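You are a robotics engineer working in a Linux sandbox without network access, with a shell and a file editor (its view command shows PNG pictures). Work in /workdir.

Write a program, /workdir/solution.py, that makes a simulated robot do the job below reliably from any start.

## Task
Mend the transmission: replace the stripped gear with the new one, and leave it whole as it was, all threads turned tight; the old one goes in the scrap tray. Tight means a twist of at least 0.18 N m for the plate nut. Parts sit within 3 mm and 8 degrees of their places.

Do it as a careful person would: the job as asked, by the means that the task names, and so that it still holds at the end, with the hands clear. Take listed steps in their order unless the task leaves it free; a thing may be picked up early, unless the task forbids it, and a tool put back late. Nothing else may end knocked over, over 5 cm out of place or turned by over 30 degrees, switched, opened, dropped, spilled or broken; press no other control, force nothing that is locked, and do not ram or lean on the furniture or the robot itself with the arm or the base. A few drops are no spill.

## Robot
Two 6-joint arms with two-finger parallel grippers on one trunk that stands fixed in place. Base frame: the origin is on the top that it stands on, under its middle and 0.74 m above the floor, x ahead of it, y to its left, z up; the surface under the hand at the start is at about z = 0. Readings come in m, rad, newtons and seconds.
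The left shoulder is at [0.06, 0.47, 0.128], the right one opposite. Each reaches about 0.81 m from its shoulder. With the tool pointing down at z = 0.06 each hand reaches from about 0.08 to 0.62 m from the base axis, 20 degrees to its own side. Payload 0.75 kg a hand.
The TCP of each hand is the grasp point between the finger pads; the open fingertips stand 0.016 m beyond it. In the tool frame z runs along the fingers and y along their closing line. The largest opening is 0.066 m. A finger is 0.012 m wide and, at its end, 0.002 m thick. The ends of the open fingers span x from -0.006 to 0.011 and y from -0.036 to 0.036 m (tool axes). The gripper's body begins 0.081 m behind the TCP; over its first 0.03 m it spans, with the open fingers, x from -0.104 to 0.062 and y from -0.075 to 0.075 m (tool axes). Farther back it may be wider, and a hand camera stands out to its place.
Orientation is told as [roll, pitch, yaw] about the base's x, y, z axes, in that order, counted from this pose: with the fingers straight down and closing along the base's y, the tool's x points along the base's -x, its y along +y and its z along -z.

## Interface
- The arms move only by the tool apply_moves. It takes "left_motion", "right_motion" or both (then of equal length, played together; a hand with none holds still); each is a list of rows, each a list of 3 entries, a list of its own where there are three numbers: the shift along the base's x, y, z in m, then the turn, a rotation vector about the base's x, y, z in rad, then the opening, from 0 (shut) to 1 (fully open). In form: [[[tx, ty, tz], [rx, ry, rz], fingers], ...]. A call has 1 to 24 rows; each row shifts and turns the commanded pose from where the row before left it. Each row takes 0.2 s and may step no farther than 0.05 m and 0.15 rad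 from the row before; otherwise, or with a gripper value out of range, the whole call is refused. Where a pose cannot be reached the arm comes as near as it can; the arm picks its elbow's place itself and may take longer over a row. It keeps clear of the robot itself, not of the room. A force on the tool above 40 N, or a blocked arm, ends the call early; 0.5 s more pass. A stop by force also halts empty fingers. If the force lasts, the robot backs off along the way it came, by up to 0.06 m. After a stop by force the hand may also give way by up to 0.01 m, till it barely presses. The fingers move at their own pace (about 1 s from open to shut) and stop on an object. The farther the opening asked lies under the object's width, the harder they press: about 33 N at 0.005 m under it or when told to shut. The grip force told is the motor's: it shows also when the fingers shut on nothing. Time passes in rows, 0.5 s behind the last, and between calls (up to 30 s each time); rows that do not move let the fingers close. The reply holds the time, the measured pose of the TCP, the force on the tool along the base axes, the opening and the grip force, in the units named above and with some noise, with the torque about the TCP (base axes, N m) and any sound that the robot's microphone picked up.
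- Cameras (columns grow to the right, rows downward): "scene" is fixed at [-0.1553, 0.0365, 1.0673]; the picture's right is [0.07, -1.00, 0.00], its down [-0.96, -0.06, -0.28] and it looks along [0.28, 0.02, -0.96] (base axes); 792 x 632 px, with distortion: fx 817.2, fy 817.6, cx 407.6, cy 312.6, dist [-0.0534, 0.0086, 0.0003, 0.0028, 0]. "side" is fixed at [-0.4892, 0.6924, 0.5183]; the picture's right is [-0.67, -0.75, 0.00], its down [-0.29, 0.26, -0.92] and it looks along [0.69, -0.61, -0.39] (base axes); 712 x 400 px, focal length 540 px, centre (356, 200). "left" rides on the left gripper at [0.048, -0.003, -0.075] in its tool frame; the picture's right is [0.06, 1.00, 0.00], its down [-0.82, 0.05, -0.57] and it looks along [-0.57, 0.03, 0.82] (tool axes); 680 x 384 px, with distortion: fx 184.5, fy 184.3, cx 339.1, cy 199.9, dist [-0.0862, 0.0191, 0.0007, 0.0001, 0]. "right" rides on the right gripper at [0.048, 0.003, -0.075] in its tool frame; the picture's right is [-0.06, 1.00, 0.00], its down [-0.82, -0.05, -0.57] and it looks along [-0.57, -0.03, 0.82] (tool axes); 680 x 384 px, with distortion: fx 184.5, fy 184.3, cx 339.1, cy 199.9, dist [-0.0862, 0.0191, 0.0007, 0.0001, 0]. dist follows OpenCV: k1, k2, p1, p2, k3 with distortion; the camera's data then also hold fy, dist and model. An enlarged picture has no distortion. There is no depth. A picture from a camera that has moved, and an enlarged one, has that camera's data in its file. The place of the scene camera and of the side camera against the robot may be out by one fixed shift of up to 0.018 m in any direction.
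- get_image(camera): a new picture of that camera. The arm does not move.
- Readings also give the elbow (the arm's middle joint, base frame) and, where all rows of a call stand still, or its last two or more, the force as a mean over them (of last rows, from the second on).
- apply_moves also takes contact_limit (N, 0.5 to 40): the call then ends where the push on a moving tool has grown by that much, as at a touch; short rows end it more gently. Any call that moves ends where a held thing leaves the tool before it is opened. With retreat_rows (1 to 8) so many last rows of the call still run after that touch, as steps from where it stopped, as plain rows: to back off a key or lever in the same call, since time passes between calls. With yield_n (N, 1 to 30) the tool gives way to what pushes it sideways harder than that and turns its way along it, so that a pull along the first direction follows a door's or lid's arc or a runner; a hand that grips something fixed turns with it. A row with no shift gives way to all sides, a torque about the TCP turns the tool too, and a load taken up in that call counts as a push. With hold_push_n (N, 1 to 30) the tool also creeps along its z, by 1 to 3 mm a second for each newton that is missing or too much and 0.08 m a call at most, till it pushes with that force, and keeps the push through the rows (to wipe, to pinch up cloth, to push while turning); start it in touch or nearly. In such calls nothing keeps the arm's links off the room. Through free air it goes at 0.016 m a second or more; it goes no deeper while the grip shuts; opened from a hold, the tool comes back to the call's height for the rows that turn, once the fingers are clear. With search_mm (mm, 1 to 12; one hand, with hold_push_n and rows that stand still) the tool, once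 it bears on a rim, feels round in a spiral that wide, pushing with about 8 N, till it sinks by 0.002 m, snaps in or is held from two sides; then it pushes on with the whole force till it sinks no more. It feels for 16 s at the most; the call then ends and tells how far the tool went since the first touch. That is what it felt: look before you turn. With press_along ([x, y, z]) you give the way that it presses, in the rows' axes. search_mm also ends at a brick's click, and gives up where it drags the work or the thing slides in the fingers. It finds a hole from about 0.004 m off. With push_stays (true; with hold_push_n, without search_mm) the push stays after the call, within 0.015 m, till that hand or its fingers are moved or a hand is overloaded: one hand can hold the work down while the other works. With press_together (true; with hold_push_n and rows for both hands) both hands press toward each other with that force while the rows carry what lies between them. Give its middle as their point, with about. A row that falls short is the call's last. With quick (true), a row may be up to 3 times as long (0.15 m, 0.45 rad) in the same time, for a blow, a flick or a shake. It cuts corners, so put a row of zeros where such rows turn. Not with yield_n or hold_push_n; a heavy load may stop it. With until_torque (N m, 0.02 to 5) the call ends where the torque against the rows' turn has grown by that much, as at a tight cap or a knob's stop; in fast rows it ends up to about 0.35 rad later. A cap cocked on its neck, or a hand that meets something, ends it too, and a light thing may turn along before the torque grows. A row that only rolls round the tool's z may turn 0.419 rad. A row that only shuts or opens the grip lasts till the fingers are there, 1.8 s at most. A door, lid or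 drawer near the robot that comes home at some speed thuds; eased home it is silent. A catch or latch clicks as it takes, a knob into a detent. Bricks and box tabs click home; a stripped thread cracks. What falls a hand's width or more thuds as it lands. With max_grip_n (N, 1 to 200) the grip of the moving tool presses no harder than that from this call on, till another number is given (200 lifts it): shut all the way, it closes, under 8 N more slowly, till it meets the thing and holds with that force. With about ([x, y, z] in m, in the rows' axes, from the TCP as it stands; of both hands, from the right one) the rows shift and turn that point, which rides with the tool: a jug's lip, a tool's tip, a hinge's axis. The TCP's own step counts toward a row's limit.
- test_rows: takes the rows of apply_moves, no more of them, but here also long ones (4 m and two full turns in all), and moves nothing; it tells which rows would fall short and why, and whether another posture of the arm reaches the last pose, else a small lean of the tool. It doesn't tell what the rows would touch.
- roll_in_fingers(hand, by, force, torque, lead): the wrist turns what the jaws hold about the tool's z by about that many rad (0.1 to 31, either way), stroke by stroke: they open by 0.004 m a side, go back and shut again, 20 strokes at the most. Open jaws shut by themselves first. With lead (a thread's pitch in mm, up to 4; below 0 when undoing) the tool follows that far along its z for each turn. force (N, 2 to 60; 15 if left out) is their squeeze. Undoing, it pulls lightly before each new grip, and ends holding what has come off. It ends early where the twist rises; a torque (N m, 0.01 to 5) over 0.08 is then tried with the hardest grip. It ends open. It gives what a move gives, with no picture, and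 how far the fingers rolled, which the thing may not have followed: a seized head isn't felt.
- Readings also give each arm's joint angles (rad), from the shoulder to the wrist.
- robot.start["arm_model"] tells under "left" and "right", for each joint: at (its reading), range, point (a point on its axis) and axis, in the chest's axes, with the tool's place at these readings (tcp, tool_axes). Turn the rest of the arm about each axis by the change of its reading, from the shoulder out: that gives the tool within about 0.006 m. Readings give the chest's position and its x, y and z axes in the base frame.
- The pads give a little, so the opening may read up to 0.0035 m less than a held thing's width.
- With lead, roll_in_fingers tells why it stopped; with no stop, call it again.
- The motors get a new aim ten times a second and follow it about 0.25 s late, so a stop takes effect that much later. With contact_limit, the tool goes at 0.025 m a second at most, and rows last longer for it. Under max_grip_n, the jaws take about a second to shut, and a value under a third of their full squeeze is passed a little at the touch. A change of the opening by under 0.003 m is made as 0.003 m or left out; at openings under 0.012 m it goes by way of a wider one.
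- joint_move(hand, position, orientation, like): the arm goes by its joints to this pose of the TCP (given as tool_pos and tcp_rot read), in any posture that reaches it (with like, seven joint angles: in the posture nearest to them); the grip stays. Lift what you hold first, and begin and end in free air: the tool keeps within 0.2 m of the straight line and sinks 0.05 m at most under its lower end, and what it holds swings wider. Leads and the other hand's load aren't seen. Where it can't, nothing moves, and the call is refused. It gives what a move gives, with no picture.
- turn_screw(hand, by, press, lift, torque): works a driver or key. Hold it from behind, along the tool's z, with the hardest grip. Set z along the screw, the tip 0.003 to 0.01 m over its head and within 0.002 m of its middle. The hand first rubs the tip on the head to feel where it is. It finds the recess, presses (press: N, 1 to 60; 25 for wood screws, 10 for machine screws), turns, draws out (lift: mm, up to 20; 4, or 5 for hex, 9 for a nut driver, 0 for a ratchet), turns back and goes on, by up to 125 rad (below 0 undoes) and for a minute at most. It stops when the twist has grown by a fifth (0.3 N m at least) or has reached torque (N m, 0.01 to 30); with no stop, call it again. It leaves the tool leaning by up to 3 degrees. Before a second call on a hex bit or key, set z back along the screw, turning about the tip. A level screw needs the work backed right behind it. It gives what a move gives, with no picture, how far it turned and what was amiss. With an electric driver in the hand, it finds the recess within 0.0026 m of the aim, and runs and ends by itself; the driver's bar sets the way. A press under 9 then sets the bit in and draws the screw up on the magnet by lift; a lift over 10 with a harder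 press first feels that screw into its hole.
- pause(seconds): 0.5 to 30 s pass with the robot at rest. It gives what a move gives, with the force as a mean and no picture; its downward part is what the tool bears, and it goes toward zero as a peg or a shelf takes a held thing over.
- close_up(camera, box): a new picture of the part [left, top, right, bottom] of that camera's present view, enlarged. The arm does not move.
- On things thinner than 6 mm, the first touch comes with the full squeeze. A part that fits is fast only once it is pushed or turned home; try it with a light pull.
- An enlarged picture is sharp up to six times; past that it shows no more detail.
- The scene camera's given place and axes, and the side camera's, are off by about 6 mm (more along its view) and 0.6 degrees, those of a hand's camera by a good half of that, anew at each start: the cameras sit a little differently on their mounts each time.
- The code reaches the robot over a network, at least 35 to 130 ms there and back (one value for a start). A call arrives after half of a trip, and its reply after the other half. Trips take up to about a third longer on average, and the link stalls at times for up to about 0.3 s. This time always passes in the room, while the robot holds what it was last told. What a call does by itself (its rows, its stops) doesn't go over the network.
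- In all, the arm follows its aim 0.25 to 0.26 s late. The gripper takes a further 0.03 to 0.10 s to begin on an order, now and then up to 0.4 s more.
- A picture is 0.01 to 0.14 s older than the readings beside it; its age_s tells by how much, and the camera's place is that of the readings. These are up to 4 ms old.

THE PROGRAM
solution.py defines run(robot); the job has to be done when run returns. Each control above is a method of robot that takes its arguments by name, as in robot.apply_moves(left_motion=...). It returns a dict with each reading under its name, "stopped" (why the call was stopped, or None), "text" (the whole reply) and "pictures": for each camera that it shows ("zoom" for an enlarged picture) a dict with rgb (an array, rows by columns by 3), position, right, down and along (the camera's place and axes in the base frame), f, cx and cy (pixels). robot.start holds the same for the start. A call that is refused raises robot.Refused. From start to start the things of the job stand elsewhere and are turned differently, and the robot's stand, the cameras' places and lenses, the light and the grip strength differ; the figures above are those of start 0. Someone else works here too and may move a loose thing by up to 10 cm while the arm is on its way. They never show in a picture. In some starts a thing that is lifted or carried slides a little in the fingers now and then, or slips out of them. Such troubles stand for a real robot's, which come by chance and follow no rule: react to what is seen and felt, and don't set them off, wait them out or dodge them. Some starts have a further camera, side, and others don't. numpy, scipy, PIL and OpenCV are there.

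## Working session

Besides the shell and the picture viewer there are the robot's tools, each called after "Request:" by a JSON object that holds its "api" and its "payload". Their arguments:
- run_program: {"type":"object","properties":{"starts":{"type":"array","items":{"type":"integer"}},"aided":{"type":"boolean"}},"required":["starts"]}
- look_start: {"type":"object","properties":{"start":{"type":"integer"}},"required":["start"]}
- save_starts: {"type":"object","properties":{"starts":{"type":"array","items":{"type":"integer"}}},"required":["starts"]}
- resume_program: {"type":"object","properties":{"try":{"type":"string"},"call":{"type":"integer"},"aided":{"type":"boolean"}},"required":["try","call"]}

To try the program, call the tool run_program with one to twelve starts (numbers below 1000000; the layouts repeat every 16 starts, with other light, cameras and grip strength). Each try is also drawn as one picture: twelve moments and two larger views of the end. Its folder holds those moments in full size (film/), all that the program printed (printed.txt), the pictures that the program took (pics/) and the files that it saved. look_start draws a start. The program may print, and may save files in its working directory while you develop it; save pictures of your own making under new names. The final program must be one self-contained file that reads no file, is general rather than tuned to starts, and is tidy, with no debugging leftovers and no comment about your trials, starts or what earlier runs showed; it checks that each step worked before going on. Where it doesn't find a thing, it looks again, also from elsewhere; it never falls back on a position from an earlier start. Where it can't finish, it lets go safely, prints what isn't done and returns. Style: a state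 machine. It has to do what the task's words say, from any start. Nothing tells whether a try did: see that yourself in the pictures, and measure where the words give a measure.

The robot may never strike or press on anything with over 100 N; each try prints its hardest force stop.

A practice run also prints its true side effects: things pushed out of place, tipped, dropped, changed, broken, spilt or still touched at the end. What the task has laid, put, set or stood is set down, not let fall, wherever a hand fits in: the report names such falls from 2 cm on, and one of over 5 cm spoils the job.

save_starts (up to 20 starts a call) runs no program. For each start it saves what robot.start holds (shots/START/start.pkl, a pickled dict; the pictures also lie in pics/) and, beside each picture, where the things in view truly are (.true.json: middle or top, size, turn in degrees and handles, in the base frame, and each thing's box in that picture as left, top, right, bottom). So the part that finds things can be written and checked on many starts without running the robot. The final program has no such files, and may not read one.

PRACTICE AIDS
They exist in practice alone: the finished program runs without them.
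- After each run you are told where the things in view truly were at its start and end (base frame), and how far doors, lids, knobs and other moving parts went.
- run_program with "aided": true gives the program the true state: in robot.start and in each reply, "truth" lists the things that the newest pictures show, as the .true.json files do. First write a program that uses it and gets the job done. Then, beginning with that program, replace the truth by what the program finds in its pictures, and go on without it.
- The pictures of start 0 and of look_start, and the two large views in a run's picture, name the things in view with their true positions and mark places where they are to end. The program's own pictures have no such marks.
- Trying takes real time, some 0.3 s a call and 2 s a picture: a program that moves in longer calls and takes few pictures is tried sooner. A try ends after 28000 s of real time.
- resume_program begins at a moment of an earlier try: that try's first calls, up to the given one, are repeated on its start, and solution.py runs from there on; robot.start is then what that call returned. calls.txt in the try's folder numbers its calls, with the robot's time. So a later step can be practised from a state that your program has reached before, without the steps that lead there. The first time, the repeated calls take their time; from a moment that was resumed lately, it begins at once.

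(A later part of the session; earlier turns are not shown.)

```bash
cd /workdir && cat mk.sh && wc -l src/[a-f]_*.py && cat src/run.py && ./mk.sh src/run.py && wc -l solution.py
```

```text
#!/bin/bash
# mk.sh [extra...]: dev build; mk.sh final: the plain program
cd /workdir; P="src/a_vision.py src/b_arm.py src/c_models.py src/d_hand.py src/e_bench.py src/f_job.py"
if [ "$1" = final ]; then cat $P > solution.py; else cat $P src/dev.py "$@" > solution.py; fi
python3 -m py_compile solution.py && wc -l solution.py
  350 src/a_vision.py
  299 src/b_arm.py
  210 src/c_models.py
  167 src/d_hand.py
  125 src/e_bench.py
  554 src/f_job.py
 1705 total
STOP=lambda job,name:job.troubles>5
1829 solution.py
1829 solution.py
```

```bash
cd /workdir && cat src/f_job.py
```

```text
# --------------------------------------------------------------------------- the job

DISMANTLING = ("left nut", "right nut", "keeper", "pulley", "plate", "spacer", "output gear", "pinion")
ASSEMBLY = ("new gear", "pinion", "output gear", "spacer", "plate", "left nut", "right nut", "pulley", "keeper")
HIGH, LOW = 0.19, 0.085  # heights of the grasp point at which a load clears the transmission, and the loose things
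PITCH, THREAD = 0.001, 0.0064
TIGHT = 0.35             # N m as read: the twist that is asked for, the wrist's friction and a margin
PATIENCE = 14            # troubles before the job is given up
LOOKOUTS = ((0.08, 0.25), (0.15, 0.1), (0.2, 0.25), (0.22, 0))
DITHER = [(0, 0, 0), (0, 0, 0), (1, 0, 0), (-1, 0, 0), (0, 1, 0), (0, -1, 0), (0, 0, 4), (0, 0, -4)]


class Job:
    """The state machine. Each state is a method that returns the next one."""

    def __init__(self, robot):
        self.robot = robot
        self.hands = {side: Hand(robot, side) for side in ("left", "right")}
        self.bench = Bench(self.hands.values())
        self.hand, self.part, self.troubles = self.hands["left"], None, 0
        self.stage, self.failed, self.mending = None, None, False

    def run(self, state):
        while state:
            if state in (self.wake, self.find_rig, self.calibrate, self.take_stock, self.choose):
                self.stage = state = state if self.troubles <= PATIENCE else self.give_up
            try:
                state = state()
            except (Trouble, self.robot.Refused) as trouble:
                print(f"{state.__name__}: {trouble}")
                self.troubles, self.failed = self.troubles + 1, state
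                state = self.recover if self.troubles <= PATIENCE + 4 else self.give_up

    # ----- getting about

    def level(self, xy):
        """How high the hand travels at a place. A load is carried low, except near the transmission and the robot."""
        hand, bench, part = self.hand, self.bench, self.hand.part
        if not (part and hand.grips(part) and hand.sits_well):
            return HIGH
        gap = gaps(np.array([[*xy[:2], 0]]), bench.blocked + [bench.rig.prism(bench.rig.pose)])
        return np.clip(HIGH - 2 * (gap - part.radius - part.half[1] - 0.01), LOW, HIGH)

    def aloft(self, xy, facing):
        """The pose at travelling height; where the arm would be stretched, it leans outward or is turned."""
        hand = self.hand
        away = np.r_[xy[:2] - hand.points[0, :2], 0]
        for turn, lean in product((0, 0.2, 0.5, 1), np.arange(0, 11, 2) * DEG):
            pose = tool([*xy[:2], self.level(xy)], facing + turn * wrap(hand.facing - facing))
            pose[:3, :3] = rot(lean * np.cross(away, EZ) / np.linalg.norm(away)) @ pose[:3, :3]
            if hand.reaches(pose):
                break
        return pose

    def rise(self):
        """Goes up to the travelling height; a leaning hand backs out the way that it came."""
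        pose = self.hand.pose
        if pose[2, 3] < self.level(pose[:2, 3]) - 0.012:
            leans = -pose[2, 2] < np.cos(11 * DEG)
            self.hand.move(self.aloft(apply(pose, -0.12 * leans * EZ), heading(pose)), 0.02)
        if self.hand.adrift:
            self.hand.resync()

    def travel(self, goal):
        """Goes to the travelling height over a pose, by a way that keeps off the trunk."""
        hand = self.hand
        ends = np.array([hand.pose[:2, 3], goal[:2, 3]]) * [1, hand.outward]
        direct = (ends > (0.105, 0.18)).all(0).any() or np.ptp(ends, axis=0).max() < 0.06
        for stop in [goal] if direct else [tool([0.12, hand.outward * 0.21, 0], hand.facing), goal]:
            self.rise()
            stop = stop if stop[2, 3] > HIGH else self.aloft(stop[:2, 3], heading(stop))
            hand.move(stop, 0.02 if hand.part else 0.035, level=self.level)

    def stand_by(self):
        self.travel(tool([0.12, self.hand.outward * 0.3, 0.24], self.hand.facing))

    def use(self, side):
        if self.hand.side != side:
            self.stand_by()
            self.hand = self.hands[side]

    # ----- looking

    def look(self):
        """Corrects the arm's pose and the grasp by a picture; tells whether it shows the rig, and the load."""
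        hand, bench = self.hand, self.bench
        corners = np.vstack([oblong(-0.04, 0.04, -0.105, 0.105, 0.066), oblong(-0.022, 0.022, -0.1, 0.1, 0.13)])
        view = hand.picture(apply(bench.rig.pose, corners), 12)
        sees_load = bool(hand.part) and hand.sight_held(view)
        sees_rig = hand.sight_fixed(hand.mask_load(view), rig_model(bench.fitted), bench.rig.pose) is not None
        return sees_rig, sees_load

    def foot_on_rig(self, part):
        """How high the part's foot is on its shaft or stud; None if it is not there."""
        hand, bench = self.hand, self.bench
        others = [other for other in bench.fitted if other is not part]
        view = hand.picture(apply(bench.seat(part), part.hull(0.012)))
        best = None
        for foot in np.arange(part.foot, part.clear + 0.001, 0.004):
            def outside(eye):
                edges = part.edges(eye)
                on_rig = inv(bench.rig.pose) @ seat
                edges = moved(on_rig, edges[np.hypot(*edges[:, :2].T) > 0.009])
                return moved(inv(on_rig), unhidden_on_rig(edges, apply(on_rig, eye), others))
            seat = bench.seat(part, foot)
            seat = upright(seat[:3, 3], yaw_of(polish(view, outside, seat, 0.002, 15 * DEG * bool(part.swing))))
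            fit = Fit(view, outside, inv(view.pose) @ seat, spread([0.7, 0.7, 3], [0.4, 0.4, 2.5]),
                      reaches=(9, 6, 4, 3, 2, 2))
            if fit.share > 0.6 and fit.count > 15 and (best is None or fit.merit > best.merit):
                best = fit
                if fit.share > 0.75:
                    break
        return best and (view.pose @ best.pose)[2, 3]

    def look_round(self, thing, centre):
        """Looks for a thing from over a place on the bench, and notes its pose; tells whether it is seen."""
        hand, bench = self.hand, self.bench
        over = tool([*centre[:2], 0.23], hand.facing)
        over = over if hand.reaches(over) else self.aloft(centre, hand.facing)
        if not hand.reaches(over):
            return False
        self.travel(over)
        view = hand.bench_picture(centre + oblong(-0.2, 0.2, -0.13, 0.13, 0))
        bench.note_bare(view)
        taken = [TRUNK] + [part.prism(part.pose) for part in bench.parts.values()
                           if part.place in ("table", "tray") and thing is not bench.tray]
        turns = thing.turns(0 if thing.pose is None else yaw_of(thing.pose))
        guesses = [pose for pose in sweep(view, thing.face, centre, 0.17, max(0.001, thing.half[0] / 20), turns, 16)
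                   if gaps(pose[None, :3, 3], taken) > 0 and view.shows(view.pixel(pose[:3, 3]))]
        for guess in guesses[:4]:
            found = hand.sight_lying(thing, guess, 0.008)
            if found is not None:
                thing.pose = found
                return True
        return False

    def search(self, thing):
        """Looks for a thing all over this hand's side of the bench, then once more from right above it."""
        centres = [] if thing.pose is None else [thing.pose[:3, 3]]
        centres += [np.array([x, self.hand.outward * y, 0]) for x, y in LOOKOUTS]
        for centre in centres:
            if self.look_round(thing, centre):
                if np.linalg.norm(thing.pose[:3, 3] - centre) > 0.05:
                    self.look_round(thing, thing.pose[:3, 3])
                return True
        return False

    # ----- states: the survey

    def wake(self):
        for hand in self.hands.values():
            hand.resync()
            hand.move(tool([0.12, hand.outward * 0.3, 0.26], hand.facing))
            hand.calibrated = hand.calibrate_camera()
        return self.find_rig

    def find_rig(self):
        self.use("left")
        hand, rig = self.hand, self.bench.rig
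        for x, y in ((0.15, 0.1), (0.2, 0.2), (0.22, 0.0)):
            hand.move(tool([x, y, 0.25], hand.facing))
            view = hand.picture(oblong(x - 0.2, x + 0.2, y - 0.15, y + 0.1, PLATE_TOP))
            for guess in sweep(view, rig.face, np.array([x, y, 0]), 0.13, 0.002, rig.turns(0), 3):
                fit = search_fit(view, rig.edges, inv(view.pose) @ guess, spread([3, 3, 3], [4, 4, 8]), 0.72, 6)
                found = hand.sight_fixed(view, rig.edges, guess, spread([0, 0, 10], [50, 50, 0]), 0, guess=fit.pose)
                if found is not None:
                    rig.pose = upright([*found[:2, 3], 0], yaw_of(found))
                    return self.calibrate
        raise Trouble("the transmission is not to be seen")

    def calibrate(self):
        """Each arm looks at the transmission from several sides to learn its own errors."""
        rig = self.bench.rig
        for side, hand in self.hands.items():
            self.use(side)
            seen = 0
            for x, y, z, turn in ((0, 0.09, 0.23, 0), (0.025, 0.07, 0.21, 60), (0, 0.08, 0.2, -25), (0, 0.04, 0.19, 0)):
                hand.move(tool(apply(rig.pose, [x, hand.outward * y, z]), hand.facing + hand.outward * turn * DEG))
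                hand.calibrated = hand.calibrated or hand.calibrate_camera()
                seen += self.look()[0]
            if seen < 3:
                raise Trouble(f"the {side} camera does not make out the transmission")
            if side == "left":
                anchor = inv(upright([*hand.base[:2, 3], 0], yaw_of(hand.base)))
                rig.pose, hand.base = anchor @ rig.pose, anchor @ hand.base
            hand.blind = apply(rig.pose, oblong(-0.037, 0.037, -0.105, 0.105, 0.064))
        return self.take_stock

    def take_stock(self):
        """Finds the tray and the new gear, and a place for each part that has to come off."""
        bench = self.bench
        old, new = bench.parts["old gear"], bench.parts["new gear"]
        for thing, part, sides in ((bench.tray, old, ("right", "left")), (new, new, ("left", "right"))):
            for side in sides:
                self.use(side)
                if self.search(thing):
                    part.side, part.heading = side, (-90 if side == "left" else -60) * DEG
                    break
            else:
                raise Trouble(f"the {thing.name} is not to be seen")
        new.place = "table"
        for part in sorted(bench.fitted, key=lambda part: -part.radius - part.half[1]):
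            if part is not old:
                part.spot = bench.spot_on_table(self.hands[part.side], part)
        return self.choose

    # ----- states: what comes next

    def left_to_do(self):
        parts = self.bench.parts
        scrap = [parts["old gear"]] if parts["old gear"].place != "tray" else []
        if self.mending:
            return scrap + [parts[name] for name in ASSEMBLY if not parts[name].home]
        return [parts[name] for name in DISMANTLING if not parts[name].put_aside] + scrap

    def choose(self):
        self.mending = self.mending or not self.left_to_do()
        if not self.left_to_do():
            return self.inspect
        part = self.part = self.left_to_do()[0]
        self.use(part.side)
        return {"lost": self.find, "table": self.pick_up, "rig": self.grip_on_rig}[part.place]

    def deliver(self):
        if self.part.name == "old gear":
            return self.scrap
        return self.fit if self.mending and self.hand.sits_well else self.park

    def find(self):
        """Looks for a part that is not where it should be: near where it was last, then farther off."""
        part, bench = self.part, self.bench
        self.hand.opening = FULL_OPENING
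        if np.hypot(*(part.pose - bench.seat(part))[:2, 3]) < 0.04:
            self.travel(tool(bench.seat(part)[:3, 3], bench.heading(part)))
            self.look()
            if self.foot_on_rig(part):
                part.place, part.home = "rig", False
                return self.choose
        if not self.search(part):
            raise Trouble(f"the {part.name} is not to be seen")
        part.place, part.shunned = "table", ()
        return self.choose

    # ----- states: taking a part

    def shut_on(self, part, pose):
        hand = self.hand
        hand.set_fingers(0)
        if not hand.grips(part):
            part.place, part.pose = "lost", upright([*pose[:2, 3], 0], yaw_of(pose))
            raise Trouble(f"the fingers read {hand['width']:.4f} m on the {part.name}")
        hand.part, hand.grasp, part.place = part, inv(hand.pose) @ pose, "hand"
        hand.grasp[1, 3] = 0

    def grip_on_rig(self):
        hand, part, bench = self.hand, self.part, self.bench
        facing, seat = bench.heading(part), bench.seat(part)
        hand.opening = wide_enough(part)
        self.travel(tool(seat[:3, 3], facing))
        self.look()
        if not part.home:
            seat = bench.seat(part, self.foot_on_rig(part))
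        hand.move(grip_pose(part, seat, facing, 0.014), 0.01)
        self.look()
        hand.move(grip_pose(part, seat, facing, 0.005), 0.004)
        hand.settle(grip_pose(part, seat, facing))
        self.shut_on(part, seat)
        part.home = False
        if part.swing:
            return self.tighten if self.mending and not part.jammed else self.unscrew
        return self.lift_off

    def next_stroke(self, facing, foot):
        """Lets go of the nut, turns the hand back and takes it again."""
        hand, part = self.hand, self.part
        seat = self.bench.seat(part, foot)
        grip = grip_pose(part, seat, yaw_of(self.bench.rig.pose) + facing)
        self.let_go("rig")
        hand.move(grip)
        hand.settle(grip, 0.001, 0.002, 2 * DEG)
        self.shut_on(part, seat)

    def unscrew(self):
        hand, part = self.hand, self.part
        for _ in range(16):
            stroke = (part.swing[1] + yaw_of(self.bench.rig.pose) - heading(hand.pose)) % (2 * np.pi)
            foot = hand.load[2, 3] + PITCH * stroke / (2 * np.pi)
            if not hand.twist(stroke, -4):
                raise Trouble(f"the {part.name} does not turn")
            if foot > part.foot + 0.7 * THREAD and hand.lifts():
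                return self.lift_off
            self.next_stroke(part.swing[0], min(foot, part.foot + THREAD))
        raise Trouble(f"the {part.name} does not come off")

    def lift_off(self):
        """Draws the part straight up until it is clear of its shaft or stud."""
        hand, part = self.hand, self.part
        start, pull = hand.pose, 0
        top = start[2, 3] + part.clear + 0.007 - hand.load[2, 3]
        while hand.pose[2, 3] < top - 0.003:
            before = hand.pose[2, 3]
            hand.move(shifted(start, (min(before + 0.011, top + 0.002) - start[2, 3]) * EZ), 0.004, False, -pull)
            pull = pull + 4 if hand.pose[2, 3] < before + 0.002 else 0
            if pull > 20:
                raise Trouble(f"the {part.name} is stuck")
        return self.check_grasp

    def pick_up(self):
        hand, part = self.hand, self.part
        hand.opening = wide_enough(part)

        def goal(above=0.0):
            yaw = yaw_of(part.pose) + part.heading if part.name == "plate" else facing
            return grip_pose(part, part.pose, yaw, above, lean)
        for _, facing, lean in self.bench.ways_to_grip(hand, part):
            part.shunned += (facing,)
            self.travel(goal(0.15))
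            if hand.allowed(goal(-0.005)):
                break
        else:
            raise Trouble(f"the {part.name} lies too near the robot")
        for above, half in ((0.055, 0.025), (0.02, 0.008)):
            hand.move(goal(above), 0.02)
            was, found = part.pose, hand.sight_lying(part, part.pose, half)
            if found is None:
                part.place = "lost"
                raise Trouble(f"the {part.name} is not where it lay")
            part.pose = found
            if np.linalg.norm((found - was)[:3, 3]) > 0.012:
                part.shunned = ()
                return self.pick_up
        hand.move(goal(0.006), 0.004)
        hand.settle(goal(), 0.001, 0.0012, tries=4)
        if hand.miss(goal())[1] > 0.004:
            raise Trouble(f"something is in the way of the hand at the {part.name}")
        self.shut_on(part, part.pose)
        part.shunned = ()
        hand.move(hand.pose @ frame(-0.025 * EZ), 0.007, free=False)
        if lean:
            part.spot = self.bench.spot_on_table(hand, part, lean)
        return self.check_grasp

    def check_grasp(self):
        if not self.hand.grips(self.part):
            raise Trouble(f"the {self.part.name} slipped out")
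        self.hand.sight_held()
        return self.deliver()

    # ----- states: laying a part down

    def let_go(self, place):
        hand, part = self.hand, self.part
        if place == "lost":
            part.pose = upright([*hand.load[:2, 3], 0], yaw_of(hand.load))
        hand.set_fingers(hand["width"] + 0.013)
        hand.part, part.place = None, place

    def set_down(self, pose, facing, place):
        hand, part = self.hand, self.part

        def goal(above):
            return hand.aim(shifted(pose, above * EZ), facing)
        if hand.allowed(goal(-0.008)):
            hand.move(goal(0.035), 0.025)
            hand.sight_held()
            hand.move(goal(0.011), 0.008)
            hand.settle(goal(0.007), 0.002, 0.002, 1.5 * DEG, 2)
            for above in (0.001, -0.002, -0.005):
                if hand.pushed < TOUCH:
                    hand.move(goal(above), 0.002, free=False)
        if abs(hand.load[2, 3] - pose[2, 3]) > 0.007:
            self.bench.blocked.append(part.prism(pose))
            part.spot = None
            raise Trouble(f"the place for the {part.name} is not free")
        part.pose = upright([*hand.load[:2, 3], pose[2, 3]], yaw_of(hand.load))
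        self.let_go(place)
        hand.move(hand.pose @ frame(-0.05 * EZ), 0.012)
        found = hand.sight_lying(part, part.pose, 0.012)
        if found is None:
            part.place = "lost"
            raise Trouble(f"the {part.name} does not lie where it was put")
        part.pose = found

    def park(self):
        hand, part = self.hand, self.part
        part.spot = part.spot or self.bench.spot_on_table(hand, part)
        self.travel(hand.aim(*part.spot))
        self.set_down(*part.spot, "table")
        return self.choose

    def shed(self):
        """Lays down a part that hangs askew in the fingers."""
        hand, part = self.hand, self.part
        part.spot = part.spot or self.bench.spot_on_table(hand, part)
        self.travel(hand.aim(*part.spot))
        hand.move(shifted(hand.aim(*part.spot), 0.05 * EZ), 0.02)
        hand.lower_until_touch()
        self.let_go("lost")
        return self.choose

    def scrap(self):
        hand, part, bench = self.hand, self.part, self.bench
        pose, facing = bench.spot_in_tray(hand, part)
        self.travel(hand.aim(pose, facing))
        hand.move(hand.aim(shifted(pose, 0.07 * EZ), facing), 0.025)
        was = bench.tray.pose
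        if hand.sight_lying(bench.tray, was, 0) is None:
            if not self.search(bench.tray):
                raise Trouble("the scrap tray is not to be seen")
            if np.linalg.norm(between(was, bench.tray.pose) * [0, 0, 0.06, 1, 1, 1]) > 0.01:
                return self.scrap
            self.travel(hand.aim(pose, facing))
        self.set_down(pose, facing, "tray")
        return self.choose

    # ----- states: putting a part on

    def slide_down(self, goal, bottom):
        """Lowers the held part along its shaft, jiggling it where it catches; tells whether it gets down."""
        hand = self.hand
        for _ in range(14):
            step = max(hand.load[2, 3] - 0.009, bottom - 0.004)
            hand.move(goal(step), 0.003, free=False)
            foot = hand.load[2, 3]
            if foot < bottom + 0.0015 and (hand.pushed > TOUCH or step < bottom - 0.003):
                return True
            if hand.pushed > TOUCH and foot > step + 0.0035:
                hand.jiggle()
                if hand.load[2, 3] > foot - 0.002:
                    return hand.load[2, 3] < bottom + 0.002
        return False

    def fit(self):
        hand, part, bench = self.hand, self.part, self.bench
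        facing, bottom = bench.heading(part), part.foot + THREAD * bool(part.swing)
        offset = np.zeros(6)

        def goal(foot):
            return hand.aim(nudge(bench.seat(part, foot), offset), facing, part.keyed)
        part.jammed = False
        self.travel(goal(part.foot))
        if not self.look()[0]:
            # The part hides the transmission, so the arm takes its bearings from beside it.
            hand.move(self.aloft(hand.pose[:3, 3] - 0.045 * bench.rig.pose[:3, 0], heading(hand.pose)))
            self.look()
            self.travel(goal(part.foot))
        hand.move(goal(part.clear + 0.011), 0.01)
        for x, y, turn in DITHER:
            if not (self.look()[1] and hand.sits_well):
                raise Trouble(f"the {part.name} sits badly in the fingers")
            offset = np.array([0, 0, turn * DEG * 0.007 / max(part.half[1] / 3, 0.007), x * MM, y * MM, 0])
            if part.entry < hand.load[2, 3] - 0.012:
                hand.settle(goal(part.clear + 0.005), 0.0015, 0.003, 1.5 * DEG, 3)
                hand.move(goal(part.entry + 0.007), 0.003)
                self.look()
            hand.settle(goal(part.entry + 0.0035), 0.0005, 0.0015, 0.5 * DEG)
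            if self.slide_down(goal, bottom):
                return self.tighten if part.swing else self.press_home
            if part.swing and not hand.lifts():
                return self.tighten
            hand.move(goal(max(hand.load[2, 3], part.entry) + 0.008), 0.004, free=False)
        raise Trouble(f"the {part.name} does not go on")

    def press_home(self):
        """Lets the part go on its seat; the keeper is first pushed until it snaps in, and tried with a pull."""
        if self.part.name == "keeper":
            self.hand.press(30)
            if self.hand.lifts():
                raise Trouble("the keeper does not hold")
        self.let_go("rig")
        return self.check_seat

    def tighten(self):
        """Runs the nut down stroke by stroke until it bears, then turns it slowly up to its torque."""
        hand, part = self.hand, self.part
        for _ in range(16):
            foot, wrist = hand.load[2, 3], hand.q[5]
            stroke = (heading(hand.pose) - yaw_of(self.bench.rig.pose) - part.swing[0]) % (2 * np.pi)
            bears = not hand.twist(-stroke, 6, 0.3, until_torque=0.1)
            self.next_stroke(part.swing[1], max(foot - PITCH * abs(hand.q[5] - wrist) / (2 * np.pi), part.foot))
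            if bears and hand.torque_up(TIGHT):
                self.let_go("rig")
                return self.check_seat
        part.jammed = True
        raise Trouble(f"the {part.name} does not get tight")

    def check_seat(self):
        hand, part = self.hand, self.part
        hand.move(shifted(hand.pose, (part.height + 0.012) * EZ), 0.01)
        self.look()
        foot = self.foot_on_rig(part)
        if not foot:
            part.place, part.pose = "lost", upright([*self.bench.seat(part)[:2, 3], 0])
            raise Trouble(f"the {part.name} is not on its seat")
        part.jammed = foot > part.foot + 0.002
        if part.jammed:
            raise Trouble(f"the {part.name} stands {1000 * (foot - part.foot):.1f} mm proud")
        part.home = True
        return self.choose

    # ----- states: the end

    def inspect(self):
        """Makes sure that the stripped gear still lies in the tray, and takes the hands away."""
        tray, old = self.bench.tray, self.bench.parts["old gear"]
        self.use(old.side)
        if not self.search(tray):
            raise Trouble("the scrap tray is not to be seen")
        self.travel(tool(tray.pose[:3, 3], old.heading))
        if self.hand.sight_lying(old, shifted(tray.pose, TRAY_FLOOR * EZ), 0.04) is None:
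            old.place = "lost"
            raise Trouble("the stripped gear is not in the scrap tray")
        self.stand_by()
        print("The transmission is mended and the stripped gear lies in the scrap tray.")

    def recover(self):
        """Gets the hand free after a trouble, and lays down what it still holds."""
        hand, part = self.hand, self.hand.part
        if part:
            if not hand.grips(part):
                hand.set_fingers(0)
            off = (hand.load - self.bench.seat(part))[:3, 3]
            on_shaft = np.hypot(*off[:2]) < 0.006 and hand.load[2, 3] < part.clear + 0.002
            if not hand.holds or (on_shaft and not hand.grips(part)):
                self.let_go("lost")
            elif on_shaft and (off[2] < 0.008 or self.failed in (self.lift_off, self.recover)):
                self.let_go("rig")
        elif hand.holds:
            hand.set_fingers(hand["width"] + 0.01)
        self.rise()
        hand.doubt()
        if not hand.part:
            return self.stage
        return self.shed if not hand.grips(part) else self.scrap if part.name == "old gear" else self.park

    def give_up(self):
        for part in self.left_to_do():
            print(f"Not done: the {part.name} is not {'back on' if self.mending else 'off and put aside'}.")
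        if not self.mending:
            print("Not done: the new gear is not in, and the transmission is not put together again.")
        try:
            if self.hand.part:
                self.hand.lower_until_touch()
                self.let_go("lost")
            self.stand_by()
        except (Trouble, self.robot.Refused) as trouble:
            print(f"The hand is not clear: {trouble}")


def run(robot):
    job = Job(robot)
    job.run(job.wake)
```

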